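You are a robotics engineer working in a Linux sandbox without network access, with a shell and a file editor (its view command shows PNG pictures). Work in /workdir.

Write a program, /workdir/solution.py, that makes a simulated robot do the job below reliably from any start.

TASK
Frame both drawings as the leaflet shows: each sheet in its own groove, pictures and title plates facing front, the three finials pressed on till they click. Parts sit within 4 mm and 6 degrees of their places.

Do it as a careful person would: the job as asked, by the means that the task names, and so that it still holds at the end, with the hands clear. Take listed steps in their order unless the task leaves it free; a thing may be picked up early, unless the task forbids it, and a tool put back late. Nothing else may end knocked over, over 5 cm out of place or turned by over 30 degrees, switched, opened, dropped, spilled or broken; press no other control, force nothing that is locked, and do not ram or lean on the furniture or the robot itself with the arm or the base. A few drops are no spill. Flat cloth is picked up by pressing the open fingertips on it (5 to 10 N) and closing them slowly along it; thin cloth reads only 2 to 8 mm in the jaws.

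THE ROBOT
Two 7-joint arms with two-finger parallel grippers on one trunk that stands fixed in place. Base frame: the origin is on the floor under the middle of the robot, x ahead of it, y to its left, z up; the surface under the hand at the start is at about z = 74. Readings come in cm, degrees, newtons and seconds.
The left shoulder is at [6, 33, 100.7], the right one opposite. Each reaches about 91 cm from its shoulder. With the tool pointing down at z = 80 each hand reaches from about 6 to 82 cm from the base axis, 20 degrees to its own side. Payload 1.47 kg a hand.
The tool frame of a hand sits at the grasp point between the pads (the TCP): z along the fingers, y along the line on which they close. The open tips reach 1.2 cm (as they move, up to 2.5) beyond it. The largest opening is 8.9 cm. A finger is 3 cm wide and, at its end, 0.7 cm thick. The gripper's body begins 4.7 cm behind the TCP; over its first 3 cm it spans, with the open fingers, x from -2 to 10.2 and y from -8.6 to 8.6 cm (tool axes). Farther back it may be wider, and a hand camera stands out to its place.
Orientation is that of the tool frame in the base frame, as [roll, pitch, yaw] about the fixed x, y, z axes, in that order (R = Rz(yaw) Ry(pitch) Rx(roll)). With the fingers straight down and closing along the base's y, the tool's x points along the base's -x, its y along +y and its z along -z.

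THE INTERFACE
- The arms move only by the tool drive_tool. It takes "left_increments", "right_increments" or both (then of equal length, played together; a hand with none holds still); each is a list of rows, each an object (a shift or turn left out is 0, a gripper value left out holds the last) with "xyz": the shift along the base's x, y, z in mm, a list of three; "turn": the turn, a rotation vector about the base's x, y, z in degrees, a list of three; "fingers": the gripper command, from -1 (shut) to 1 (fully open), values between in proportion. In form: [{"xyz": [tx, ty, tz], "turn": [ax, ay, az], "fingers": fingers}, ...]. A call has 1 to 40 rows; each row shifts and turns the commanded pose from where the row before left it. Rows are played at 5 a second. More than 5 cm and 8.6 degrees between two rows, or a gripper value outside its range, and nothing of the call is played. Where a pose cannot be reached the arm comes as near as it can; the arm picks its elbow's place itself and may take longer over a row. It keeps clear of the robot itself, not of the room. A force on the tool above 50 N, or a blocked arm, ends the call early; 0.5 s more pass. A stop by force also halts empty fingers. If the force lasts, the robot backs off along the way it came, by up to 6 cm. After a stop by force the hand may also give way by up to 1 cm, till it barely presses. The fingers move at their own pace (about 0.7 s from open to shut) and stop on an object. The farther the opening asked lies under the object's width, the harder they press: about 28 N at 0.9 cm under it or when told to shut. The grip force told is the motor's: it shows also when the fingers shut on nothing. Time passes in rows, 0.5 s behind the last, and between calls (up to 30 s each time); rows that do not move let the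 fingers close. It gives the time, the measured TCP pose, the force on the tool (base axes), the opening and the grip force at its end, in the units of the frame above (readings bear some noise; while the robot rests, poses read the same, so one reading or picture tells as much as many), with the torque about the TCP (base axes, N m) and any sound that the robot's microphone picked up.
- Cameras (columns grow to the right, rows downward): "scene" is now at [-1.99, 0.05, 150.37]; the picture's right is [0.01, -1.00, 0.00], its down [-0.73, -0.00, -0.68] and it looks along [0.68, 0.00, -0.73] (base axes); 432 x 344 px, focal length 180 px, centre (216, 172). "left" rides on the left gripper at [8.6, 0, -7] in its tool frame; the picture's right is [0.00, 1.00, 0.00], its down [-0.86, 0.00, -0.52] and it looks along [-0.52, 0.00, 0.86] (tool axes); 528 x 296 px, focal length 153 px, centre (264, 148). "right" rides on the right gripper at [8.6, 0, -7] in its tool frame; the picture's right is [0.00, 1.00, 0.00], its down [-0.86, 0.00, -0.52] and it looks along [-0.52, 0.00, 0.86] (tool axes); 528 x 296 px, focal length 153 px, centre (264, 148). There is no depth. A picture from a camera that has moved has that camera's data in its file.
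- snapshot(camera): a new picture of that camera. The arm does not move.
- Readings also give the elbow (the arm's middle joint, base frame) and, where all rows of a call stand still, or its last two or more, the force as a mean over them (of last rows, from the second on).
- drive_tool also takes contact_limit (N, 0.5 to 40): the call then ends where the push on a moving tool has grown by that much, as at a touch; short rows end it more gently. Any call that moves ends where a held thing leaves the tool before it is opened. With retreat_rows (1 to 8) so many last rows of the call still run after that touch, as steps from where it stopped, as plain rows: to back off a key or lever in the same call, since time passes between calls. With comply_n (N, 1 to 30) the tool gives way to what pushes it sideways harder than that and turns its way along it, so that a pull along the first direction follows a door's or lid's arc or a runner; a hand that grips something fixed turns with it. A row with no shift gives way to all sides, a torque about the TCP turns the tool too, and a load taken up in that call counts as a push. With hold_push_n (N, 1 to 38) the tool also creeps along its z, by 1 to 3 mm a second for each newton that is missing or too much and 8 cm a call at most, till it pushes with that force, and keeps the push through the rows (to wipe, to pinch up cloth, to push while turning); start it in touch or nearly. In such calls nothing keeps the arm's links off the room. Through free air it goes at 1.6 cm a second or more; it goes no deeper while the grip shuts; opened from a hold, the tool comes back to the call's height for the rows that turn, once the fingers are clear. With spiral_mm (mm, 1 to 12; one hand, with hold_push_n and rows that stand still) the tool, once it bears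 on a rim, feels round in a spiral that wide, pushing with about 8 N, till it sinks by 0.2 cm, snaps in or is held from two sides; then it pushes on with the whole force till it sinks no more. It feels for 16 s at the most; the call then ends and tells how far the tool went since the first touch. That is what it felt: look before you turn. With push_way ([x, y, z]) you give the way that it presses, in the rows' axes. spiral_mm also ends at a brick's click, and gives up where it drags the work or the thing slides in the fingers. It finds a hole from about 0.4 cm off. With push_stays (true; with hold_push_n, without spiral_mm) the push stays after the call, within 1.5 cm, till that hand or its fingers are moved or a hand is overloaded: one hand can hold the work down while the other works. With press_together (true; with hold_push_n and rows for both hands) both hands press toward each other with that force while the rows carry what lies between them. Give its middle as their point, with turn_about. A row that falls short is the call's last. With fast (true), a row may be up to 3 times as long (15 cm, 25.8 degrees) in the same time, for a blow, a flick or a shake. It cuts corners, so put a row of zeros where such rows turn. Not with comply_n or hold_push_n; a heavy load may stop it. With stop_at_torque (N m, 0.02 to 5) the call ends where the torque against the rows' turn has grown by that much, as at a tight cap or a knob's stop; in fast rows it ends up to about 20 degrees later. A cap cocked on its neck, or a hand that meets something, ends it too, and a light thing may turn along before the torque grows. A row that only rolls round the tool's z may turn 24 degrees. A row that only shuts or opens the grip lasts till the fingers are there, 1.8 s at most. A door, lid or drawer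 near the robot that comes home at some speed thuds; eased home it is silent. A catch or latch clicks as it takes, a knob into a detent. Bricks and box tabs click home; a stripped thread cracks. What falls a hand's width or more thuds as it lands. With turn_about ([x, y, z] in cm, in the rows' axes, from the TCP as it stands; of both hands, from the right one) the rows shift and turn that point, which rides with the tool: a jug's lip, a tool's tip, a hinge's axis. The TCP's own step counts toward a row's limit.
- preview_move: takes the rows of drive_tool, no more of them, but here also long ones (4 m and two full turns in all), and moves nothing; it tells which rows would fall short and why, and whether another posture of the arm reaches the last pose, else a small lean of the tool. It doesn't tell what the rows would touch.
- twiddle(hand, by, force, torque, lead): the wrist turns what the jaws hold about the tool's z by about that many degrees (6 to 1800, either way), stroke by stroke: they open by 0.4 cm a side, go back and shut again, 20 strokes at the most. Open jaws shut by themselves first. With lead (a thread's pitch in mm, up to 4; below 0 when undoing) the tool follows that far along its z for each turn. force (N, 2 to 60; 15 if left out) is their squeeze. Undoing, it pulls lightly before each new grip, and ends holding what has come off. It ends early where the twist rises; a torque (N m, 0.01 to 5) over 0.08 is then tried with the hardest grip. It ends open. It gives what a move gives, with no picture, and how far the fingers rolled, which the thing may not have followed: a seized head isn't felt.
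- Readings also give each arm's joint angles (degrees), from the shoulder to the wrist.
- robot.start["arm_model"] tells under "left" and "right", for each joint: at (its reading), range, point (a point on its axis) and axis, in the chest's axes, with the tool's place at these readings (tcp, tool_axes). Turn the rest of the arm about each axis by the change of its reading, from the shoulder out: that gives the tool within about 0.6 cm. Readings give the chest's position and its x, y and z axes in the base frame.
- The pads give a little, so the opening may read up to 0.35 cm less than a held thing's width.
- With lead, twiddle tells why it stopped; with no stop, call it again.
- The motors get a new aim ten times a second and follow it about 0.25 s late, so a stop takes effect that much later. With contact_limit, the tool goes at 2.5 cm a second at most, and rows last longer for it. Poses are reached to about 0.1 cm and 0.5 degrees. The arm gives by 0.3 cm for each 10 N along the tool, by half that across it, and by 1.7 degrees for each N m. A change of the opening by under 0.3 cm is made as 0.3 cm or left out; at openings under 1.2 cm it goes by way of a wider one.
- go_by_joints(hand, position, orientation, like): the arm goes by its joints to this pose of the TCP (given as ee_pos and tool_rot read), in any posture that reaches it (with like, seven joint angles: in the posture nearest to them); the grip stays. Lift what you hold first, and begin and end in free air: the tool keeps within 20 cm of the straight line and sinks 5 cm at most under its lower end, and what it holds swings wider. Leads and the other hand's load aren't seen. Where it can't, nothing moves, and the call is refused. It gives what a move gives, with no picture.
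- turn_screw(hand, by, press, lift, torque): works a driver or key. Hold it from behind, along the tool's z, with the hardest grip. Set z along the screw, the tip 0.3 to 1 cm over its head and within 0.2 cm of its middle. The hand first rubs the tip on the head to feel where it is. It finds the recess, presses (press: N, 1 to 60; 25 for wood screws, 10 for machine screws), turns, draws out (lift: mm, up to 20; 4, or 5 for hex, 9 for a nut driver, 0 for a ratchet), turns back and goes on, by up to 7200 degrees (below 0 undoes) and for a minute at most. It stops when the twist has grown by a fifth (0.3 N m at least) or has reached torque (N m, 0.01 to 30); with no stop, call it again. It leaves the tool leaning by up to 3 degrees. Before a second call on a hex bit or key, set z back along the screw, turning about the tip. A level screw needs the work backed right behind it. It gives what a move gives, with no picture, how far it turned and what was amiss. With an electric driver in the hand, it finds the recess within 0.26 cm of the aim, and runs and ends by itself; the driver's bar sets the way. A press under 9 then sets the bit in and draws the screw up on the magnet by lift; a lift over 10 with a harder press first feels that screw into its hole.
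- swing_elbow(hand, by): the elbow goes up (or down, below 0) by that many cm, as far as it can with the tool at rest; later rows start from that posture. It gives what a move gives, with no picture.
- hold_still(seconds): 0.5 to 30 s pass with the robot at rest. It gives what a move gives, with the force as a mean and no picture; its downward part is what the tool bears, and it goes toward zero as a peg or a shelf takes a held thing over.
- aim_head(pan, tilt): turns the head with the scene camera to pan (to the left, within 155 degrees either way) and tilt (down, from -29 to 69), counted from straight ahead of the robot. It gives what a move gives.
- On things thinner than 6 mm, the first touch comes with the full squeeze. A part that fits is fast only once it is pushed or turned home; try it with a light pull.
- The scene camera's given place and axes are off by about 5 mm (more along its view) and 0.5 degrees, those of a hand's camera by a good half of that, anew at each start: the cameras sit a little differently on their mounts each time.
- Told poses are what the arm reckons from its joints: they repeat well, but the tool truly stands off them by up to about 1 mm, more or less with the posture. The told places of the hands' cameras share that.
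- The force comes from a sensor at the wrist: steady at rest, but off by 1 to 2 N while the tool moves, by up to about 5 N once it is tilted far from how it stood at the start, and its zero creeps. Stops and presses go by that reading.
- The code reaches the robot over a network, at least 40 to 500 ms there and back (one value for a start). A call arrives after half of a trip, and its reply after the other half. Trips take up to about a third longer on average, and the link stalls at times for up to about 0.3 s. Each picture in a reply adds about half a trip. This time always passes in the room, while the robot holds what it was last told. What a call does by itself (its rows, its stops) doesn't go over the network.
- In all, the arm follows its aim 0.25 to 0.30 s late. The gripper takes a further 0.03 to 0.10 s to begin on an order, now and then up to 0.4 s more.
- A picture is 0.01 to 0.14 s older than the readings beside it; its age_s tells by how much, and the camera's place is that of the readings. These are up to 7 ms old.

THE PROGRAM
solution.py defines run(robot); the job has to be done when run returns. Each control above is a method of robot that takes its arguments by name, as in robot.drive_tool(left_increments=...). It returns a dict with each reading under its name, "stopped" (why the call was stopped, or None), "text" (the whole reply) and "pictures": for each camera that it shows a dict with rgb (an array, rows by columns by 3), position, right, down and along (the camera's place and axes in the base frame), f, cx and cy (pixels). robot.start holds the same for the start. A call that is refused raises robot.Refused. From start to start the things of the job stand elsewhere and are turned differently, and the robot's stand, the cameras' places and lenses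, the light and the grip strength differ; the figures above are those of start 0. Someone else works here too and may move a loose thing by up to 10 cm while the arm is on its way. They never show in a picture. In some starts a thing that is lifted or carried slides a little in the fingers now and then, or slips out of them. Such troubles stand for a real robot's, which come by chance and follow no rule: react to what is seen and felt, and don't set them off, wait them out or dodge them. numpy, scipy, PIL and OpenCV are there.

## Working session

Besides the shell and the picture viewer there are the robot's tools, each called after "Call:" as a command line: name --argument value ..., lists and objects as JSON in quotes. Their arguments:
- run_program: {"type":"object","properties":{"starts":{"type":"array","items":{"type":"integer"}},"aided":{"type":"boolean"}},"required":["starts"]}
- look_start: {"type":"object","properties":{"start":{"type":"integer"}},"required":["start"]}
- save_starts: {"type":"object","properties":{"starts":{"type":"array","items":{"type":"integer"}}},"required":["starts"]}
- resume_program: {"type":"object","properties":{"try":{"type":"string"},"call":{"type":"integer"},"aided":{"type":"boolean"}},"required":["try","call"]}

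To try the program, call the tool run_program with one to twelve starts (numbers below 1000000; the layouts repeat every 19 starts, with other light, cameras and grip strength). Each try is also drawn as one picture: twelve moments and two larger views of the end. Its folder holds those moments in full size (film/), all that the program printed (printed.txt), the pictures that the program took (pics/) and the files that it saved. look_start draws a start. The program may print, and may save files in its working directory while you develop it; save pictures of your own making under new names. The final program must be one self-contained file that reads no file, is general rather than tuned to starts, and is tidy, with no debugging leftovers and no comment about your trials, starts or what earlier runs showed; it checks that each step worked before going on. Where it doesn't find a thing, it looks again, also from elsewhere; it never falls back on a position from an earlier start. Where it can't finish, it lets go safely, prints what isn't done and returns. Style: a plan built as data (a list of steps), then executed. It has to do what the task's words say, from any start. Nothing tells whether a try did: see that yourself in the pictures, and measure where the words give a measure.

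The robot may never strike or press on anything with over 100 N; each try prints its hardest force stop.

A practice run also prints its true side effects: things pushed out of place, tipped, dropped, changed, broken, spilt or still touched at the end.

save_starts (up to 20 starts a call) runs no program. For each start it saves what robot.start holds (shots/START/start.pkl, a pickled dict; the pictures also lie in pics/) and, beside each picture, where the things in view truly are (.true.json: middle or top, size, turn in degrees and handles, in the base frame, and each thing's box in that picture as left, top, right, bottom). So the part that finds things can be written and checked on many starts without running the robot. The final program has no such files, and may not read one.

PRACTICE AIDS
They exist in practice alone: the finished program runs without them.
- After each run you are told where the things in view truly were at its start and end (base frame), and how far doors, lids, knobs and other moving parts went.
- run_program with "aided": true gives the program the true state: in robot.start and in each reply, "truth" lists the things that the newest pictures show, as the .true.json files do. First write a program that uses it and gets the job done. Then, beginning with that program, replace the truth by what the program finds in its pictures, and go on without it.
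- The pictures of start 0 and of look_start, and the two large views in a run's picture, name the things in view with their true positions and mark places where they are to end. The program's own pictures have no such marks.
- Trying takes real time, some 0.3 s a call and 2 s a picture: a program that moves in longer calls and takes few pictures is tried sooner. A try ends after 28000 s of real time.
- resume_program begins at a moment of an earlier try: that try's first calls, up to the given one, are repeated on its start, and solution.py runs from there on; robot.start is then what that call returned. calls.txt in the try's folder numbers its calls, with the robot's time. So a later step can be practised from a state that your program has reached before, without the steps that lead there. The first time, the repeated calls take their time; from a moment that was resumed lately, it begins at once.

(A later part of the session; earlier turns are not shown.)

```bash
cd /workdir; cat src/j_plinth.py src/l_sheets.py
```

```text
# ---------------------------------------------------------------------------- sliding things over the table

class Floor:
    """The room that a body has when it is slid about. A state is the place of its middle and how far it has turned."""

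    ORIGIN, FINE, CELL = np.array([0.0, -80.0]), 4, np.array([1.5, 1.5, 10.0])

    def __init__(self, body, others, front):
        self.start, self.middle = body.pose, body.middle[:2]
        free = np.zeros((160 * self.FINE, 100 * self.FINE), np.uint8)
        cv2.rectangle(free, self.cells((front, -TABLE_SIDE)).tolist(), self.cells((TABLE_BACK + 1, TABLE_SIDE)).tolist(), 1, -1)
        for shape, at in others:
            cv2.fillConvexPoly(free, cv2.convexHull(self.cells(apply(at, shape.corners)[:, :2])), 0)
        self.map = (cv2.distanceTransform(free, cv2.DIST_L2, 5) - cv2.distanceTransform(1 - free, cv2.DIST_L2, 5)) / self.FINE
        outline = apply(body.pose, body.shape.corners)[:, :2] - self.middle
        outline = outline[ConvexHull(outline).vertices] @ (1, 1j)
        self.outline = np.concatenate([np.linspace(a, b, 1 + int(abs(b - a) / 1.5)) for a, b in zip(outline, np.roll(outline, 1))])
        self.units = np.array([1, 1, np.radians(body.shape.radius / 2)])

    def cells(self, points):
        return np.round((points - self.ORIGIN) * self.FINE).astype(np.int32).clip(0, (100 * self.FINE - 1, 160 * self.FINE - 1))

    def room(self, states):
        points = (states[..., :2] @ (1, 1j))[..., None] + np.exp(1j * np.radians(states[..., 2:])) * self.outline
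        cells = self.cells(np.stack([points.real, points.imag], axis=-1))
        return self.map[cells[..., 1], cells[..., 0]].min(axis=-1)

    def pose(self, state):
        return shift(*state[:2]) @ spin(Z, state[2]) @ shift(*-self.middle) @ self.start

    def state(self, at):
        change = at @ inverse(self.start)
        return np.r_[apply(change, np.r_[self.middle, 0])[:2], bearing(change[:3, 0])]

    def courses(self, goals):
        """For each state that can be reached, cheapest first: its cost and the poses on the way to it."""
        home = np.r_[self.middle, 0]
        low = np.r_[((15, -TABLE_SIDE) - self.middle) // self.CELL[:2], -27].astype(int)
        steps = np.moveaxis(np.indices((48, int(2 * TABLE_SIDE / self.CELL[1]) + 2, 55)), 0, -1)
        states = home + (steps + low) * self.CELL
        rooms = np.array([self.room(layer) for layer in states])
        least = min(self.room(home) - 0.5, 0.3)
        tolls = np.where(rooms > least, 1 + 3 * (2 - rooms).clip(0) ** 2, np.inf).ravel()
        nodes = np.arange(rooms.size).reshape(rooms.shape)
        pairs = [(np.delete(nodes, -1, axis).ravel(), np.delete(nodes, 0, axis).ravel()) for axis in range(3)]
        costs = np.concatenate([(tolls[a] + tolls[b]) / 2 * size for (a, b), size in zip(pairs, self.CELL * self.units)])
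        graph = sparse.csr_matrix((costs, np.concatenate(pairs, axis=1)), shape=(rooms.size,) * 2)
        totals, before = dijkstra(graph, directed=False, indices=nodes[tuple(-low)], return_predecessors=True)
        goals = [goal + (0, 0, whole) for goal in goals for whole in (-360, 0, 360) if abs(goal[2] + whole) < 270]
        ends = [nodes[tuple((np.round((goal - home) / self.CELL).astype(int) - low).clip(0, np.array(nodes.shape) - 1))] for goal in goals]
        for node, goal in sorted(zip(ends, goals), key=lambda pair: totals[pair[0]]):
            if np.isfinite(totals[node]):
                chain = [node]
                while before[chain[-1]] >= 0:
                    chain.append(before[chain[-1]])
                yield totals[node], self.straightened(np.vstack([states.reshape(-1, 3)[chain[::-1]], goal]))

    def straightened(self, states):
        rooms, first, poses = self.room(states), 0, [self.start]
        while first < len(states) - 1:
            for last in range(len(states) - 1, first, -1):
                line = np.linspace(states[first], states[last], 2 + int(np.linalg.norm((states[last] - states[first]) * self.units)))
                if self.room(line).mean() > min(rooms[first:last + 1].mean(), 2.0) - 0.3 and (
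                        self.room(line).min() > min(rooms[first:last + 1].min(), 1.5) - 0.2):
                    break
            poses += map(self.pose, line[1:])
            first = last
        return poses


def best_shove(shop, body, course, holds):
    """The hand, hold and tool poses by which a body is slid the farthest along a course in comfort."""
    best = (np.inf, None)
    marks = sorted({*range(0, len(course), 3), len(course) - 1})
    for hand, hold in itertools.product(shop.hands.values(), holds):
        obstacles, tools = shop.obstacles(hand, body), [at @ hold.tool for at in course]
        fingers, cost = gripper(hold.opening), hold.cost + 0.01 * np.dot(apart(tools[0], hand.park), (10, 1))
        if cost > best[0] or min(obstacles.gap(fingers, moved(tools[0], z * Z)) for z in (0.5, 3, 6)) < 0.4:
            continue
        for joints in postures(hand, tools[0], obstacles):
            worst = strain(joints)
            for mark in marks[1:]:
                joints = hand.chain.follow([tools[mark]], joints)
                if joints is None or obstacles.gap(fingers, moved(tools[mark], 0.5 * Z)) < 0.4 or cost + worst > best[0]:
                    break
                worst = max(worst, strain(joints))
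                total = cost + worst + (10 + 40 * (1 - mark / marks[-1]) if mark < marks[-1] else 0)
                best = min(best, (total, (hand, hold, course[:mark + 1])), key=lambda pair: pair[0])
    if best[1] is None:
        raise Trouble(f"there is no way to slide the {body.name}")
    return best[1]


def socket_holds():
    """Ways to pinch the plinth between its front and a socket, with the corner of one fingertip in the socket."""
    result = []
    for socket, tilt, side in itertools.product((0, -1, 1), (30, -30), (1, -1)):
        way = apply(spin(Y, tilt), -Z)
        corner = (socket * POST_PITCH - 0.32 * np.sign(way[0]), -2.08, -0.42)
        tool = frame(corner, way, side * X)
        result.append(Hold(tool @ shift(1.5 * np.sign(tool[2, 0]), 0, -tip_reach(6.2)), 5.05, 6.2, 8 * abs(socket) + 2 * (tool[2, 0] < 0)))
    return result


def shove_plinth(shop, hand, hold, course):
    plinth = shop.plinth
    travel(shop, hand, above(shop, hand, course[0] @ hold.tool, hold.opening), hold.opening, [at @ hold.tool for at in course[::4]])
    anchor(shop, plinth, shop.look(hand.side), apply(course[0] @ hold.tool, 2 * Z))
    error = inverse(course[0]) @ levelled(plinth.pose, PLINTH_TOP)
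    tools = [at @ blend(error, SAME, min(i / 6, 1)) @ hold.tool for i, at in enumerate(course)]
    hand.move(moved(tools[0], 1.0 * Z))
    hand.move(tools[0], pace=0.25, contact_limit=3)
    gripped = hand.pose[2, 3] < tools[0][2, 3] + 0.2
    if gripped:
        hand.fingers(0)
        gripped = abs(hand.opening - hold.width) < 0.4
        if gripped:
            with contextlib.suppress(Slipped):
                hand.move(*tools[1:], pace=0.4, contact_limit=25)
            plinth.put(levelled(hand.pose @ inverse(hold.tool), PLINTH_TOP))
        hand.fingers(hold.opening)
    hand.nudge(7 * Z, rest=1)
    if not gripped:
        raise Trouble("the plinth could not be gripped")
    anchor(shop, plinth, shop.look(hand.side), plinth.middle)


def bring_plinth(shop):
    """Slides the plinth to where both hands work well, with its front to the robot."""
    x, y, _ = np.array([body.middle for body in shop.racks.values()]).T
    place = shift(np.clip(x.min() - 10, 48, 54), y.mean(), PLINTH_TOP) @ spin(Z, -90)
    for _ in range(8):
        shop.plinth.put(levelled(shop.plinth.pose, PLINTH_TOP))
        way, turn = apart(shop.plinth.pose, place)
        if way < 3.5 and turn < 8 and abs(shop.plinth.pose[1, 3] - place[1, 3]) < 1.5:
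            return
        floor = Floor(shop.plinth, shop.things(shop.plinth), TABLE_FRONT)
        _, course = next(floor.courses([floor.state(moved(place, x * X)) for x in (0, -1.5, -3)]), (None, None))
        if course is None:
            raise Trouble("the plinth is hemmed in")
        shove_plinth(shop, *best_shove(shop, shop.plinth, course, socket_holds()))
    raise Trouble("the plinth does not come to its place")


# ---------------------------------------------------------------------------- parts that cannot be gripped as they lie

FINGERTIP, FINGER_GIVE, BITE, RAISED, STAND_OFF = 0.7, 0.35, 1.5, 62.0, 2.5

# path: tool poses from free air to the grip
Lift = namedtuple("Lift", "path opening hold pried")


class Edge:
    """The top edge of a lying sheet. It is raised about the hinge: a frame on the lower face at the
    sheet's foot, with z toward the top and y out of the upper face."""

    def __init__(self, at, aside, camera):
        self.at, self.camera = at, camera
        self.hinge = at @ (SAME if at[2, 1] > 0 else HALF_TURN) @ shift(aside, -SHEET_THICKNESS / 2)
        self.slope = np.degrees(np.arctan2(self.hinge[2, 2], self.hinge[2, 1]))

    def tool(self, slope, pitch, depth, gap, opening, above=0.0):
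        """The tool at a pitch, with the edge at a slope, `depth` inside the fingertips and `gap` over the lower pad."""
        corner = self.hinge @ spin(X, self.slope - slope) @ shift(0, above, SHEET_HEIGHT)
        return corner @ spin(X, slope - pitch) @ spin(Y, 180) @ shift(0, opening / 2 - gap, depth - tip_reach(opening)) @ self.camera

    def ending(self, path, slope, opening, pried=False):
        grip = self.tool(slope, slope, BITE, (opening - SHEET_THICKNESS) / 2, opening)
        raised = self.hinge @ spin(X, self.slope - slope) @ inverse(self.hinge) @ self.at
        return Lift(path + [grip], opening, Hold(inverse(raised) @ grip, SHEET_THICKNESS, 2.2, 0), pried)

    def scoop(self, pitch, depth, opening=3.0):
        """With one finger under an edge that is off the ground, and up with it."""
        hook = [self.tool(self.slope, pitch, inside, 0.25, opening) for inside in (depth - 3.5, depth)]
        arc = [self.tool(*angles, depth, 0.0, opening) for angles in np.linspace((self.slope + 3, pitch), (RAISED - 6, RAISED), 9)]
        return self.ending(hook + arc, RAISED, opening)

    def pry(self, away, opening=4.0):
        """A flat sheet is pushed against a rack and up with the back of one finger, and sinks onto the other."""
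        def pushing(slope, depth=0.0, beyond=0.0):
            pitch = np.interp(slope, (10, 80), (90, 55))
            return self.tool(slope, pitch, depth, opening + FINGERTIP + beyond, opening, SHEET_THICKNESS / 2)

        path = [pushing(0, depth, away + 1.5) for depth in (-2.5, 0)] + [pushing(slope) for slope in np.linspace(0, 80, 33)]
        return self.ending(path + [moved(path[-1], 0.6 * Z)], RAISED + 8, opening, True)


def rack_sides(shop):
    """The poses of a sheet that lies on the table with its foot against the middle of a side of a rack."""
    return [levelled(rack.pose, TABLE + SHEET_THICKNESS / 2) @ spin(Z, 90 * quarter) @ frame(rack.shape.high[quarter % 2] * X, X, Y)
            for rack in shop.racks.values() for quarter in range(4)]


def facing_like(at, other):
    return at if at[2, 1] * other[2, 1] > 0 else at @ HALF_TURN


def lies_flat(part, at):
    return part.kind.holds is SHEET_HOLDS and apply(at, part.shape.corners)[:, 2].max() < TABLE + 0.9


def lifts(shop, part, lying):
    """The ways to raise a sheet that lies at a pose, each with what speaks against it."""
    for at, camera in itertools.product(ways_up(part, lying), (SAME, HALF_TURN)):
        if lies_flat(part, at):
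            for side in rack_sides(shop):
                along, _, away = apply(inverse(side) @ at, SHEET_HEIGHT * Z) - SHEET_HEIGHT * Z
                if abs(along) < 9.5 and -0.5 < away < 2 * STAND_OFF and at[:3, 2] @ side[:3, 2] > 0.98:
                    yield 0, Edge(facing_like(side @ shift(along), at), 0, camera).pry(away)
        elif at[2, 2] > -0.05 and abs(at[2, 0]) < 0.2:
            for aside, pitch, depth in itertools.product(both_ways(0, 2.5), (55, 45, 35), (1.2, 0.8)):
                yield 3 * abs(aside) + 0.2 * (55 - pitch) + 15 * (1.2 - depth), Edge(at, aside, camera).scoop(pitch, depth)


def effort_along(hand, lift, obstacles):
    """What speaks against the path of a lift; infinite where the gripper has no room or the arm fails."""
    marks = lift.path[:2] + lift.path[2:-1:len(lift.path) // 8] + lift.path[-1:]
    gaps = []
    for tool in marks + [moved(marks[0], z * Z) for z in RISES[1:]]:
        gaps.append(obstacles.gap(gripper(lift.opening), tool))
        if gaps[-1] < 0.1 or lean(tool) > MOST_LEAN:
            return np.inf
    ends = [(joints, hand.chain.follow(marks, joints)) for joints in postures(hand, marks[0], obstacles)]
    return min((max(strain(first), strain(last)) for first, last in ends if last is not None), default=np.inf) + 3 / np.mean(gaps)


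def best_lift(shop, part, lying):
    """The cost, the hand's carry and the lift by which a sheet that lies at a pose best gets to its seat."""
    best = (np.inf, None, None)
    for hand in shop.hands.values():
        seat = seat_stance(shop, hand, part)
        for cost, lift in sorted(lifts(shop, part, lying), key=lambda pair: pair[0]):
            if cost < best[0]:
                cost += seat.failures(lift.path[-1]) + effort_along(hand, lift, seat.obstacles)
            if cost < best[0] and cost + seat.grasp(lift.hold).cost < best[0]:
                grasp = seat.grasp(lift.hold)
                best = (cost + grasp.cost, Carry(cost, hand, lift.hold, lift.path[-1], grasp.tool), lift)
    return best


def raise_sheet(shop, part, carry, lift):
    """Raises the top edge of a lying sheet and grips it."""
    hand, path = carry.hand, lift.path
    part.shunned.append((hand, path[-1]))
    travel(shop, hand, above(shop, hand, moved(path[0], -3 * Z), lift.opening), lift.opening, path[1::8] + path[-1:])
    hand.move(path[0], rest=1)
    if lift.pried:
        hand.move(hand.corrected(moved(path[1], -0.6 * Z)), pace=0.2, contact_limit=1.5)
        error = between(path[1], hand.pose)[0] * Z + FINGER_GIVE * unit(between(path[1], path[2])[0])
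        path = [moved(tool, error) for tool in path]
    told = [*map(hand.corrected, path)]
    blocked = hand.move(*told[1:3], pace=0.4, contact_limit=8) or hand.move(*told[3:-1], pace=1.0, rest=3, contact_limit=12)
    if not blocked:
        hand.move(told[-1], pace=0.8, contact_limit=6)
        hand.fingers(0)
        if abs(hand.opening - SHEET_THICKNESS) < 0.18:
            part.take_up(carry, inverse(carry.hold.tool), (0.3, 2.5))
            part.gripped = shift(z=-0.4) @ part.place
            hand.nudge(2.0 * Z, pace=0.7)
            return
    hand.move(above(shop, hand, hand.aim, lift.opening), opening=lift.opening, pace=0.7)
    raise Trouble(f"the {part.name} could not be raised")


def course_to_rack(shop, part, floor):
    """The way over the table to where a flat sheet is best pried up."""
    goals = [floor.state(facing_like(side @ shift(along, 0, STAND_OFF), at) @ inverse(at) @ part.pose)
             for side in rack_sides(shop) for along in both_ways(0, 4, 7) for at in ways_up(part, part.pose)]
    best = (np.inf, None)
    for cost, course in floor.courses([goal for goal in goals if floor.room(goal) > 1.0]):
        if 0.3 * cost > best[0]:
            break
        best = min(best, (0.3 * cost + best_lift(shop, part, course[-1])[0], course), key=lambda pair: pair[0])
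    return best[1]


def course_off(shop, part, floor):
    """The straight way on which a part comes clear of what it rests on."""
    others, best = Obstacles(shop.things(part)), (-np.inf, None)
    least = min(others.gap(part.shape, part.pose), 0) - 0.2
    for way in map(heading, range(0, 360, 15)):
        course = [moved(part.pose, step * way) for step in range(25)]
        course = list(itertools.takewhile(lambda at: others.gap(part.shape, at) > least, course))
        for steps in range(4, len(course)):
            merit = min(floor.room(floor.state(course[steps])), 3.0) - 0.1 * steps
            best = max(best, (merit, course[:steps + 1]), key=lambda pair: pair[0])
    return best[1]


def pressing_holds(part, way):
    """Ways to press on a part. A sheet is pressed with the corners of the open fingertips, best at its low or rear end;
    anything else with the shut fingertips."""
    result, (axis, length) = [], max(zip(part.pose[:3, :3].T, part.shape.high - part.shape.low), key=lambda pair: pair[1])
    for end, camera in itertools.product((-1, 1), (SAME, HALF_TURN)):
        out = end * (length / 2 - 0.5) * axis
        if part.kind.holds is SHEET_HOLDS:
            tool = pointing_down(part.middle + out + SHEET_THICKNESS / 2 * Z, bearing(out), 8) @ shift(1.5, 0, -tip_reach(FULL_OPENING))
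            result.append(Hold(inverse(part.pose) @ tool @ camera, FULL_OPENING, FULL_OPENING, 40 + 6 * out[2] + 0.3 * out @ way))
            continue
        for share, side, tilt in itertools.product((0.1, 0.5), range(0, 360, 30), (8, 30)):
            spot = part.middle + share * out + (part.shape.high - part.shape.low).min() / 2 * Z
            tool = pointing_down(spot, side, tilt) @ shift(1.5, 0, -tip_reach(0))
            result.append(Hold(inverse(part.pose) @ tool @ camera, 0.0, 0.0, 10 * share + 0.1 * tilt))
    return result


def drag(shop, part):
    """Slides a part under the fingertips: a flat sheet to a rack, anything else into the open."""
    floor = Floor(part, shop.things(part) + shop.cloth, TABLE_FRONT + 1)
    course = (course_to_rack if lies_flat(part, part.pose) else course_off)(shop, part, floor)
    if course is None:
        raise Blocked(f"the {part.name} cannot be moved as it lies")
    hand, hold, course = best_shove(shop, part, course, pressing_holds(part, unit(between(course[0], course[-1])[0])))
    tools = [at @ hold.tool for at in course]
    travel(shop, hand, above(shop, hand, tools[0], hold.opening), hold.opening, tools[::4])
    hand.move(hand.corrected(moved(tools[0], -1.0 * Z)), pace=0.3, contact_limit=1.5)
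    with contextlib.suppress(Slipped):
        hand.move(*[at_height(tool, hand.aim[2, 3]) for tool in tools[:1] * 3 + tools], pace=0.8, hold_push_n=5, push_way=[0, 0, -1])
        hand.aim = hand.pose
        hand.nudge(1.5 * Z)
    part.put(course[-1])
    hand.move(above(shop, hand, hand.aim, hold.opening))


def recover(shop, part):
    """Raises a lying sheet, or slides a part that cannot be gripped to a better place."""
    cost, carry, lift = best_lift(shop, part, part.pose) if part.kind.holds is SHEET_HOLDS else (np.inf, None, None)
    if cost < AWKWARD:
        raise_sheet(shop, part, carry, lift)
    else:
        drag(shop, part)
```

```bash
cd /workdir; cat src/k_fit.py src/z_plan.py
```

```text
# ---------------------------------------------------------------------------- taking and fitting parts

AWKWARD = 60


def whereabouts(shop, part):
    """The places where a lost part may be, likeliest first, each with what carries it there. Looks about as needed."""
    spot, home = part.last_seen[:3, 3], home_of(shop, part)
    hand = shop.hands_for(spot)[0]
    park(shop, hand)
    views = [shop.look("scene")] + overview(shop, hand, spot)
    seen = hunt(shop, part, views, spot, 26)
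    if seen.merit > 0.55:
        yield seen.pose, None
    near = np.linalg.norm(home[:2, 3] - spot[:2]) < 12
    if near and len(part.shunned) < 2 and seen.merit < 0.75 and presence(shop, part, views[1:], home) > 0.5:
        yield home, shop.racks[part.side]
    if 0.4 < seen.merit <= 0.55:
        yield seen.pose, None
    for hand in shop.hands_for(spot):
        views += [view for x in (45, 68) for view in overview(shop, hand, (x, 28 * hand.sign), (0, 90))]
        seen = hunt(shop, part, views)
        if seen.merit > 0.4:
            yield seen.pose, None


def locate(shop, part):
    """Makes sure of where a part is before it is reached for."""
    if part.known and (part.carrier is not None or inspect(shop, part)):
        return
    if part.known:
        part.lose()
    for at, carrier in whereabouts(shop, part):
        part.put(at if carrier else right_way_round(shop, part, [], at, part.last_seen), carrier)
        if carrier or inspect(shop, part):
            return
        part.place = None
    raise Trouble(f"the {part.name} is not to be found")


def seat_stance(shop, hand, part):
    return Stance(shop, hand, part, seat_of(shop, part), 0.6 * part.kind.inside)


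def best_carry(shop, part):
    """The best way to the seat: with the hand on the part's side, or with the other one where that is awkward."""
    best = None
    for extra, hand in zip((0, 12), shop.hands_for(part.middle)):
        limit = np.inf if best is None else best.cost - extra
        if limit > 18:
            carry = plan_carry(Stance(shop, hand, part, part.pose), seat_stance(shop, hand, part), limit)
            best = best if carry is None else carry._replace(cost=carry.cost + extra)
    return best


def free_place(shop, part, hand, turn):
    """A pose in which a part, turned so, rests on the table near a hand and clear of all else; or None."""
    others, at = Obstacles(shop.things(part)), turn @ pose(-part.shape.middle)
    at = moved(at, (TABLE - underside(part.shape, at)) * Z)
    spots = [moved(at, (x, y * hand.sign, 0)) for x, y in ((38, 32), (36, 42), (36, 24), (46, 46), (32, 14))]
    return next((spot for spot in spots if others.gap(part.shape, spot) > 3.5), None)


def stops(shop, hand, part):
    """The ways to put a part down, each with what speaks against it; the last is to keep it turned as it is."""
    for cost, turn in [(0, turn) for turn in part.kind.stops] + [(25, pose(axes=part.pose[:3, :3]))]:
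        place = free_place(shop, part, hand, turn)
        if place is not None:
            yield cost, Stance(shop, hand, part, place, 1.2)


def stopover(shop, part, limit):
    """A carry to a place on the table from which the part goes to its seat at less than this cost in all; or None.
    As a last resort it only brings the part into the open."""
    for hand in shop.hands_for(part.middle):
        start, seat, best = Stance(shop, hand, part, part.pose), seat_stance(shop, hand, part), None
        for cost, stop in stops(shop, hand, part):
            first = plan_carry(start, stop, limit - cost)
            if first:
                second = plan_carry(Stance(shop, hand, part, stop.at), seat, min(limit - first.cost, AWKWARD))
                cost += first.cost + (second.cost if second else 2 * AWKWARD)
                if cost < limit:
                    best, limit = first._replace(stop=stop.at), cost - 8
        if best is not None:
            return best
    return None


def choose_carry(shop, part):
    """The way to the seat or, where that is awkward, to a place where the part lies better; or None."""
    carry = best_carry(shop, part)
    if carry is None or carry.cost > AWKWARD:
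        carry = stopover(shop, part, np.inf if carry is None else carry.cost) or carry
    return carry


def confirm(shop, part, view):
    """Corrects a part's place by a view from just above it. Raises if it is no longer there."""
    if part.carrier is not None:
        anchor(shop, part.carrier, view, part.middle)
        there = presence(shop, part, [view], part.pose) > 0.3
    else:
        fit = fit_edges([(part.shape, SAME)], part.pose, [0.12, 0.12, 0.05, 0.3, 0.3, 1.0], [view], shop.things(part), pose(part.middle))
        there = Evidence([view], part.shape.colours[0], shop.things(part)).overlap(Placed(part.shape, fit.pose)) * fit.share > 0.15
        part.put(fit.pose)
    if not there:
        part.lose()
        raise Trouble(f"the {part.name} is not where it was")


def take(shop, part, carry):
    """Grips a part and lifts it out."""
    hand, hold = carry.hand, carry.hold
    grip, way = inverse(part.pose) @ carry.take, way_out(carry.take)
    part.shunned.append((hand, carry.take))
    travel(shop, hand, above(shop, hand, carry.take, hold.opening, way), hold.opening, [at_height(carry.leave, carry.take[2, 3] + 10)])
    confirm(shop, part, shop.look(hand.side))
    goal = part.pose @ grip
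    hover = moved(goal, (between(goal, hand.aim)[0] @ way - 1.2) * way)
    hand.move(*map(hand.chain.within_reach, stations(hand.aim, hover, pace=1.0)), rest=1)
    descent = [*map(hand.chain.within_reach, stations(hand.aim, goal, pace=0.5)[:-1]), goal]
    hand.move(*map(hand.corrected, descent), contact_limit=5)
    if hand.pose[2, 3] < goal[2, 3] + 0.35:
        if part.shape.flat and abs(part.pose[2, 1]) > 0.95:
            hand.nudge(-0.8 * Z, pace=0.12, contact_limit=1.5)
            hand.move(hand.aim @ shift(z=tip_reach(hold.opening) - tip_reach(hold.width)))
        missed = untwist(inverse(hand.pose) @ goal) * (1, 0, 1, 0, 1, 0)
        hand.fingers(0)
        if abs(hand.opening - hold.width) < min(0.4, 0.6 * hold.width):
            doubt = (0.07, part.kind.wobble) if part.carrier is not None else (0.12, max(part.kind.wobble, 1.0))
            part.take_up(carry, twist(missed) @ inverse(grip), doubt)
            hand.nudge(2.0 * way, pace=0.7)
            return
        hand.fingers(hold.opening)
    hand.move(above(shop, hand, goal, hold.opening, way))
    part.lose()
    raise Trouble(f"the {part.name} could not be gripped")


def check_grip(hand, part):
    if hand.opening < 0.12:
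        raise Slipped(f"the {hand.side} hand lost the {part.name}")


def measure(shop, hand, part):
    """Looks at the frame and at how the part sits in the fingers; tells whether it is the right way round."""
    check_grip(hand, part)
    mouth = apply(seat_of(shop, part), (part.kind.mouth + part.shape.low[2]) * Z)
    views = [shop.look(hand.side)]
    anchor(shop, shop.plinth, views[0], mouth)
    if part.shape.radius > 8 and part.kind is not TOP_RAIL:
        scene = shop.look("scene")
        fit = refit(shop, shop.plinth, [scene], shop.plinth.pose, [0.15, 0.15, 0.15, 0.02, 0.02, 0.02], pose(mouth))
        if fit.share > 0.5:
            scene.camera.offset = inverse(scene.told) @ shop.plinth.pose @ inverse(fit.pose) @ scene.pose
            views.append(scene)
    others, pieces = shop.things(part), [(part.shape, SAME)]
    spread = [part.doubt[0], 0.02, 0.15, 0.1, part.doubt[1], part.kind.slew]
    fits = [(fit_edges(pieces, moved(hand.pose @ part.gripped, -slide * Z), spread, views, others, hand.pose), slide)
            for slide in np.arange(0, 3, 0.4)]
    wariness = fits[0][0].length * 0.035
    fit, slide = max(fits, key=lambda pair: pair[0].support - 0.35 * pair[0].length
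                     - wariness * (abs(pair[1] - part.slide) + 1.5 * (pair[1] != part.slide)))
    if fit.share > 0.3:
        part.put(fit.pose, hand)
        part.slide = slide
    if part.strayed and part.picture is not None:
        part.put(right_way_round(shop, part, views, part.pose, part.pose), hand)
    return apart(part.place, part.gripped)[1] < 90


def aim_over_seat(shop, hand, part, height, offset=(0, 0)):
    """The pose to tell the hand so that its part stands this high over the seat."""
    seat = seat_of(shop, part)
    target = min((seat @ turn for turn in part.kind.alike), key=lambda at: apart(at, part.pose)[1])
    return hand.corrected(moved(target, seat[:3, :3] @ (*offset, height)) @ inverse(part.place))


def height_over_seat(shop, part):
    return (inverse(seat_of(shop, part)) @ part.pose)[2, 3]


def lowest_height(shop, hand, part):
    """How near to its seat the part can be brought before the fingers meet something."""
    obstacles = shop.obstacles(hand, part)
    return next((z for z in np.arange(-0.8, part.kind.mouth, 0.1)
                 if obstacles.gap(gripper(round(hand.opening, 1)), aim_over_seat(shop, hand, part, z)) > 0.1), part.kind.mouth)


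def hover_over_seat(shop, hand, part):
    """Where the hand holds its part to look at it and at its seat. The rail is held in front, or it would hide the pins."""
    carry = part.carry
    leave = min(seat_stance(shop, hand, part).tools(carry.hold), key=lambda tool: apart(tool, carry.leave)[1], default=carry.leave)
    aside = -4.5 * shop.plinth.pose[:3, 1] * (part.kind is TOP_RAIL)
    return above(shop, hand, moved(leave, aside + (part.kind.mouth + SLIDE - 2.0) * Z), carry.hold.opening)


def insert(shop, hand, part):
    """Lowers the held part into its seat; where it meets a rim, tries beside that spot."""
    kind = part.kind
    if kind is TOP_RAIL:
        hand.move(aim_over_seat(shop, hand, part, height_over_seat(shop, part)))
    hand.move(aim_over_seat(shop, hand, part, kind.mouth + 1.0), pace=1.0, contact_limit=5)
    for count in range(24):
        if count % 6 == 0:
            hand.move(rest=1)
            measure(shop, hand, part)
        offset = 0.6 * np.sqrt(count) * heading(137.5 * count)[:2] * kind.play
        floor = lowest_height(shop, hand, part)
        hand.move(aim_over_seat(shop, hand, part, kind.mouth + 0.35, offset), pace=1.0, rest=1)
        first = max(floor, kind.mouth - 1.2)
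        met = hand.move(aim_over_seat(shop, hand, part, first, offset), pace=0.2, contact_limit=3.5)
        if not met and first > floor:
            hand.nudge((floor - first) * Z, pace=0.5 if first - floor > 2 else 0.2, contact_limit=6)
        check_grip(hand, part)
        if height_over_seat(shop, part) < kind.inside:
            return
        hand.nudge((kind.mouth + 0.5 - height_over_seat(shop, part)) * Z, pace=1.0)
    raise Trouble(f"the {part.name} does not go in")


def let_go(hand, opening):
    hand.fingers(opening)
    hand.nudge(1.5 * way_out(hand.aim), pace=0.7)


def withdraw(shop, hand, opening):
    hand.move(above(shop, hand, hand.aim, opening, way_out(hand.aim)), rest=1)


def set_down(shop, hand, part, place):
    """Lowers the held part onto the table."""
    goal, opening = place @ inverse(part.place), part.carry.hold.opening
    travel(shop, hand, above(shop, hand, moved(goal, 1.5 * Z), opening))
    hand.move(hand.corrected(moved(goal, -0.5 * Z)), pace=0.25, contact_limit=3)
    check_grip(hand, part)
    part.put(place)
    let_go(hand, opening)
    withdraw(shop, hand, opening)


def put_aside(shop, hand, part):
    """Puts the held part down in the way that suits the grip best."""
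    hold = part.carry.hold._replace(tool=inverse(part.place))
    choices = [(cost + stop.grasp(hold).cost, stop.at) for cost, stop in stops(shop, hand, part)]
    if not choices:
        raise Trouble(f"there is no room to put the {part.name} down")
    set_down(shop, hand, part, min(choices, key=lambda pair: pair[0])[1])


def check_seated(shop, hand, part):
    view = shop.look(hand.side)
    anchor(shop, shop.plinth, view, part.middle)
    if presence(shop, part, [view], part.pose) < 0.3:
        part.lose()
        raise Trouble(f"the {part.name} is not in its place")


def deliver(shop, hand, part):
    """Takes the held part to its seat, or to the place where it is to be taken anew."""
    if part.carry.stop is not None:
        set_down(shop, hand, part, part.carry.stop)
        return
    travel(shop, hand, hover_over_seat(shop, hand, part))
    if not measure(shop, hand, part):
        put_aside(shop, hand, part)
        return
    insert(shop, hand, part)
    part.place, part.carrier = part.seat, shop.plinth
    let_go(hand, part.carry.hold.opening)
    check_seated(shop, hand, part)
    withdraw(shop, hand, part.carry.hold.opening)


def fit_part(shop, name):
    """Takes a part from where it is and puts it into its seat."""
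    part = shop.parts[name]
    for _ in range(7):
        if not part.held:
            locate(shop, part)
            if part.carrier is shop.plinth:
                return
            carry = choose_carry(shop, part)
            if carry is not None:
                take(shop, part, carry)
            elif part.carrier is None and (part.shape.flat or part.put_off):
                recover(shop, part)
            else:
                part.put_off = True
                raise Blocked(f"the {name} cannot be taken as it lies")
        if part.held:
            deliver(shop, part.carrier, part)
    if part.carrier is not shop.plinth:
        raise Trouble(f"the {name} does not come to lie well")


def press_finial(shop, name):
    """Presses a finial down with the shut fingertips till it clicks."""
    fit_part(shop, name)
    part = shop.parts[name]
    top = apply(part.pose, FINIAL.high[2] * Z)
    hand = shop.hands_for(top + 3 * SIGNS[part.side] * Y)[0]
    touch = pointing_down(top + tip_reach(0) * Z, bearing(top - hand.chain.points[0]))
    travel(shop, hand, above(shop, hand, touch, 3.0), 3.0)
    check_seated(shop, hand, part)
    touch = pose(apply(part.pose, FINIAL.high[2] * Z) + tip_reach(0) * Z, touch[:3, :3])
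    hand.move(moved(touch, 1.2 * Z), opening=0.0, rest=3)
    free = hand.force
    shop.link.heard("snap")
    hand.move(moved(touch, -0.6 * Z), pace=0.2, contact_limit=3)
    start, clicked = hand.pose, False
    for _ in range(16):
        clicked, push = shop.link.heard("snap"), (hand.force - free)[2]
        if clicked or push > 46.5 or hand.pose[2, 3] < touch[2, 3] - 1.5:
            break
        drift = (start[:3, 3] - hand.pose[:3, 3]) * (1, 1, 0)
        hand.nudge(drift - np.clip((48 - push) * 0.04, 0.1, 0.4) * Z, pace=0.12, rest=1)
    hand.move(moved(start, 0.5 * Z), pace=0.7)
    hand.move(above(shop, hand, start, 0.0))
    if not clicked:
        raise Trouble(f"the {name} did not click")


# ---------------------------------------------------------------------------- the plan

Step = namedtuple("Step", "stage words action arguments")
TRIES, ROUNDS = 4, 3


def clear_hands(shop):
    for hand in shop.hands.values():
        park(shop, hand)


def make_plan():
    """The steps in the leaflet's order. Those of one stage may be done in any order."""
    def stage(kind, places, action=fit_part):
        return [Step(kind, f"fit the {place} {kind}", action, (f"{place} {kind}",)) for place in places]

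    return [Step("survey", "find the kit", survey, ()),
            Step("plinth", "set the plinth ready", bring_plinth, ()),
            *stage("post", ("left", "right", "middle")),
            *stage("backing", SIGNS),
            *stage("drawing", SIGNS),
            *stage("mount", SIGNS),
            *stage("pane", SIGNS),
            *stage("rail", ("top",)),
            *stage("finial", ("right", "left", "middle"), press_finial),
            *stage("title plate", SIGNS),
            Step("end", "take the hands clear", clear_hands, ())]


def regain(shop):
    """After trouble: takes the hands out of the way and looks for what has been moved."""
    for hand in shop.hands.values():
        hand.aim = hand.pose
        for part in shop.carried_by(hand):
            if hand.opening < 0.12:
                part.lose()
    clear_hands(shop)
    find_stands(shop)


def empty_hands(shop):
    """Puts down what a hand still holds and takes the hands clear."""
    with contextlib.suppress(Trouble):
        for part in shop.parts.values():
            if part.held:
                put_aside(shop, part.carrier, part)
        clear_hands(shop)


def attempt(shop, step):
    """Does one step, trying again after trouble; tells whether it is done."""
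    for _ in range(TRIES):
        try:
            step.action(shop, *step.arguments)
            return True
        except Trouble as trouble:
            print(f"{step.words}: {trouble}")
            if isinstance(trouble, Blocked):
                break
        with contextlib.suppress(Trouble):
            regain(shop)
    empty_hands(shop)
    return False


def run(robot):
    shop, waiting = Shop(robot), make_plan()
    while waiting:
        stage = [step for step in waiting if step.stage == waiting[0].stage]
        for step in stage * ROUNDS:
            if step in waiting and attempt(shop, step):
                waiting.remove(step)
        if any(step in waiting for step in stage):
            print("Not done: " + "; ".join(step.words for step in waiting))
            return
    print("The frame is built.")
```

```bash
cd /workdir; cat cases.py; cat t/cs.py; cat tmp/stress.py; cat tmp/x2.py; cat tmp/hook.py; cat res.py; python3 cases.py 039 'backing|drawing|mount|pane' | cut -c1-220
```

```text
import sys,re,glob
pat=sys.argv[2] if len(sys.argv)>2 else '.'
for d in sorted(glob.glob(f'/workdir/runs/{sys.argv[1]}*')):
    L=open(d+'/log.txt').read().split('\n')
    for i,l in enumerate(L):
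        m=re.match(r'RELEASED (.*?) \d',l)
        if not m or not re.search(pat,m[1]): continue
        name=m[1]; o=[]; c=None
        for x in L[i+1:]:
            if x.startswith('STEP') and c is None: c=x.split()[-1]
            if x.startswith(('DONE','FAILED')): o.append(x.split()[0]); break
            if x.startswith(' hunt') and not o: o.append('h'+x.split()[3])
            if x.startswith(' inspect'): o.append('I' if 'True' in x else 'i-'); 
            if x.startswith(' inspect') and 'True' in x and len(o)<4: o.append(re.sub(r'\s+',' ',x.split('err')[-1].split('] yaw')[0]+'] t'+x.split('tilt ')[-1].split()[0]) if 'err' in x else '?')
            if x.startswith(' choose_carry') and 'False [' != x[14:21]: o.append('stop' if ' True ' in x else 'C')
            if x.startswith(' drag'): o.append('drag')
            if x.startswith(' !drag'): o.append('nodrag')
            if x.startswith(' insert'): o.append('ins')
            if x.startswith(' !insert'): o.append('noins')
        s=' '.join(o); s=re.sub(r'((?:I )+(?:drag|nodrag|stop) )\1+',r'\1* ',s)
        print(d.split('start')[-1],name.replace('left ','l').replace('right ','r'),c,s[:150])
exec(open('/workdir/dv.py').read())
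import re
def cases(run,pat='.'):
    out=[]
    for d in sorted(glob.glob(f'/workdir/runs/{run}*')):
        L=open(d+'/log.txt').read().split('\n')
        for i,l in enumerate(L):
            m=re.match(r'RELEASED (.*?) \d',l)
            if not m or not re.search(pat,m[1]): continue
            views=[];after=None;seen=False;ok=None;c=None
            for x in L[i+1:]:
                if x.startswith('STEP') and c is None: c=int(x.split()[-1][1:])
                v=re.match(r'   c\d+ view (\d+) (\w+)',x)
                if v and not seen and c is not None: views.append((int(v[1]),v[2]))
                if v and seen and after is None: after=int(v[1])
                if x.startswith(' inspect') and 'True' in x: seen=True
                if x.startswith(('DONE','FAILED')) and ok is None: ok=x.startswith('DONE')
                if ok is not None and (after or not seen): break
            out.append(dict(run=d.split('/')[-1],name=m[1],views=views,after=after,ok=ok,call=c))
    return out
def scene_of(c):
    sh,_=replay(c['run'],c['after'] or c['views'][-1][0]); parked(sh); return sh,sh.parts[c['name']]
def tile(c,k=1,w=110,h=80,sc=1.45):
    sh,p=scene_of(c); n=c['views'][min(k,len(c['views'])-1)][0]; v=replay(c['run'],n)[1]
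    mid=p.middle if p.known else p.last_seen[:3,3]*(1,1,0)+77*Z
    x,y=np.clip(v.project(mid)[0],(w,h),v.size-(w,h)).astype(int)
    return overlay(v,[p.placed] if p.known else [],[],(x-w,y-h,x+w,y+h),sc,label=f"{c['run'][-2:]} {c['name']} {'ok' if c['ok'] else 'FAIL'}")
# forced slips for practice: _WANT(name,rng) -> how many times to drop it
import random as _r
_DROPS={}
def _truth_of(shop,part):
    key={'drawing':'study'}.get(part.kind.name,part.kind.name.split()[-1]); c=[t for t in (_T[0] or []) if key in t['name']]
    return [(t['centre'],t['yaw'],t['tilt']) for t in c]
_deliver=deliver
def deliver(shop,hand,part):
    n=_DROPS.get(part.name,0); r=_r.Random(f"{part.name}{n}{_SALT}{shop.link.robot.start['left_ee_pos']}{shop.link.robot.start['pictures']['scene']['f'] if 'scene' in shop.link.robot.start.get('pictures',{}) else 0}")
    if part.carry.stop is not None or not _WANT(part.name,n,r):
        _DROPS[part.name]=n+(part.carry.stop is None)*99; return _deliver(shop,hand,part)
    _DROPS[part.name]=n+1
    park(shop,shop.other_hand(hand)); path=best_route(shop,hand,hover_over_seat(shop,hand,part))
    if path is None: return _deliver(shop,hand,part)
    path=stations(hand.aim,*path)[:40]; k=r.randrange(1+len(path)//5,len(path)+1); P=[hand.aim]+path[:k+2]
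    rows=[{"xyz":(10*w).tolist(),"turn":t.tolist()} for w,t in map(between,P,P[1:])][:40]; rows[k-1]['fingers']=min(1,2*(hand.opening+1.2)/8.9-1)
    shop.link.call('drive_tool',**{hand.side+'_increments':rows}); hand.aim=hand.pose
    try: hand.fingers(0)
    except Slipped: pass
    _log('RELEASED',part.name,k,len(path),hand.opening); _pk.dump(_state(shop),open(f'state_c{_N[1]}.pkl','wb'))
    raise Slipped('forced')
_locate=locate
def locate(shop,part):
    if not part.known or part.carrier is None: _pk.dump(_state(shop),open(f'state_c{_N[1]}.pkl','wb')); _log('STEP fit the '+part.name,f'c{_N[1]}')
    _locate(shop,part)
_SALT=0
print=_log
_WANT=lambda name,n,r: n<1 and r.random()<(1 if 'plate' in name else 0.15 if 'post' in name else 0.3)
ROUNDS=2; TRIES=3; _SKIP=False
_attempt2=attempt
def attempt(shop,step):
    ok=_attempt2(shop,step); _FAILS[step.words]=_FAILS.get(step.words,0)+(not ok)
    return ok or (_FAILS[step.words]>=2 and 'post' not in step.words)
_FAILS={}
_locate2=locate
def locate(shop,part):
    if 'plate' in part.name and _DROPS.get(part.name):
        hand=shop.hands[part.side]; spot=part.last_seen[:3,3]; views=[shop.look('scene')]+overview(shop,hand,spot)
        c=[t for v in views for t in v.truth if ('gold' if part.side=='left' else 'silver') in t['name']]
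        if c:
            t=c[0]; part.put(pose(t['centre'])@spin(Z,t['yaw'])@spin(X,t['tilt'])@pose(-part.shape.middle)); used=[]
            for k in range(3):
                used.append(viewpoint(shop,hand,part,used,17.5))
                if used[-1] is None: break
                try: travel(shop,hand,used[-1],8.9); views.append(shop.look(hand.side))
                except Trouble: pass
            _log('DROP',part.name,'from',spot,'views',[v.n for v in views],[(t['centre'],t['yaw'],t['tilt'])])
            part.put(part.pose,shop.plinth); return
    _locate2(shop,part)
def _tr(shop,key='backing'):
    v=shop.look('scene'); t=[t for t in v.truth if key in t['name']][0]; _log('TRUTH',t['centre'],t['yaw'],t['tilt'],t['foot_top_z']); return np.array(t['centre']),t['yaw']
def _mark(shop,words): _pk.dump(_state(shop),open(f'state_c{_N[1]}.pkl','wb')); _log('STEP',words,f'c{_N[1]}')
def _once(shop,name):
    try: _exp(shop,name)
    except Trouble as e: _log('TROUBLE',e)
    raise SystemExit
_mp=make_plan; _W=_FROM[0]
def make_plan(): return [s._replace(action=_once) if s.words==_W else s for s in _mp()]
# usage: res.py RUN "step words" -> writes tmp/extra.py, prints the call number
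import sys,glob,re,pickle
d=glob.glob(f'/workdir/runs/{sys.argv[1]}')[0]
m=list(re.finditer(r'STEP ('+sys.argv[2]+r'[^\n]*) c(\d+)',open(d+'/log.txt').read()))[int((sys.argv[3:] or [-1])[0])]
open('/workdir/tmp/extra.py','w').write(f'_FROM[:]=[{m[1]!r},{open(f"{d}/state_c{m[2]}.pkl","rb").read()!r}]; _N[1]={m[2]}\n')
print(d.split('/')[-1],m[1],'call',m[2])
47 rbacking c231 h0.87 I  [-0.08 -0.09 0.22] t100 drag I drag * FAILED
47 ldrawing c607 h0.95 I  [-0.04 0.06 0. ] t85 nodrag I nodrag FAILED
47 rdrawing c638 h0.91 I  [-0.12 -0.03 0.19] t91 drag I drag I I drag I ins DONE
47 lpane c811 h0.86 I  [ -9.9 -30.08 2.1 ] t3 nodrag I nodrag FAILED
47 rpane c843 h0.86 I  [-12. 3.31 7.89] t80 nodrag I nodrag FAILED
48 rbacking c137 h0.89 I  [-0.04 0.08 0.12] t90 nodrag I nodrag FAILED
48 rpane c296 h0.89 I  [-1.42 9.78 -0.14] t28 nodrag I nodrag FAILED
49 ldrawing c200 h0.91 I  [-0.2 -0.15 0.12] t110 drag I drag I I drag * I nodrag FAILED
49 lmount c335 h0.85 I  [-0.21 -0.21 -0.01] t103 nodrag FAILED
49 rpane c414 h0.86 I  [ 0.64 -12.34 -0.07] t0 nodrag I nodrag FAILED
50 rdrawing c179 h0.81 I  [0.01 0.06 0.11] t100 drag I drag * FAILED
50 lpane c702 h0.90 I  [ -8.07 -30.7 2.13] t3 nodrag I nodrag FAILED
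51 rbacking c152 h0.76 I  [-0.06 0. 0.1 ] t7 C ins DONE
51 ldrawing c197 h0.90 I  [-0.08 0.03 0.02] t14 C noins noins FAILED
51 rdrawing c427 h0.89 I  [-0.11 0.06 0.12] t100 drag I drag * I I drag I ins DONE
51 lmount c692 h0.68 I  [0.18 0.01 0.05] t3 C ins DONE
52 rdrawing c171 h0.67 i- i- i- i- i- i- FAILED
52 lpane c608 h0.87 I  [ -3.34 -31.9 7.51] t90 nodrag I nodrag FAILED
53 rmount c213 h0.84 I  [-0.08 -0. 0.06] t90 drag I drag * FAILED
53 lpane c555 h0.92 I  [ 6.93 -26.24 7.73] t90 nodrag I nodrag FAILED
53 rpane c587 h0.71 I  [-0.11 -0.08 0.02] t99 drag I drag I I ins DONE
56 lbacking c119 h0.71 I  [-0.01 -0.17 -0.02] t21 nodrag I nodrag FAILED
56 ldrawing c189 h0.86 I  [-0. -0.14 0.02] t90 stop I nodrag FAILED
56 lmount c270 h0.88 I  [ 0.02 -0.15 0.05] t90 drag I drag * FAILED
57 rdrawing c248 h0.96 I  [-0.16 0. 0.23] t106 drag I drag * FAILED
57 lmount c726 h0.58 I  [ 0.22 -0.02 0.03] t3 C ins DONE
57 lpane c797 h0.92 I  [-10.17 -32.6 7.21] t90 nodrag I nodrag FAILED
57 rpane c828 h0.90 I  [-9.25 29.64 1.29] t16 drag I DONE
58 lbacking c137 h0.94 I  [ 0.14 -0.13 0.08] t90 drag I drag I I ins DONE
58 rbacking c217 h0.92 I  [ 0.11 -0.06 0.06] t90 drag I drag I ins DONE
58 rpane c400 h0.92 I  [ 2.11 -12.15 -0.07] t0 nodrag I nodrag FAILED
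```

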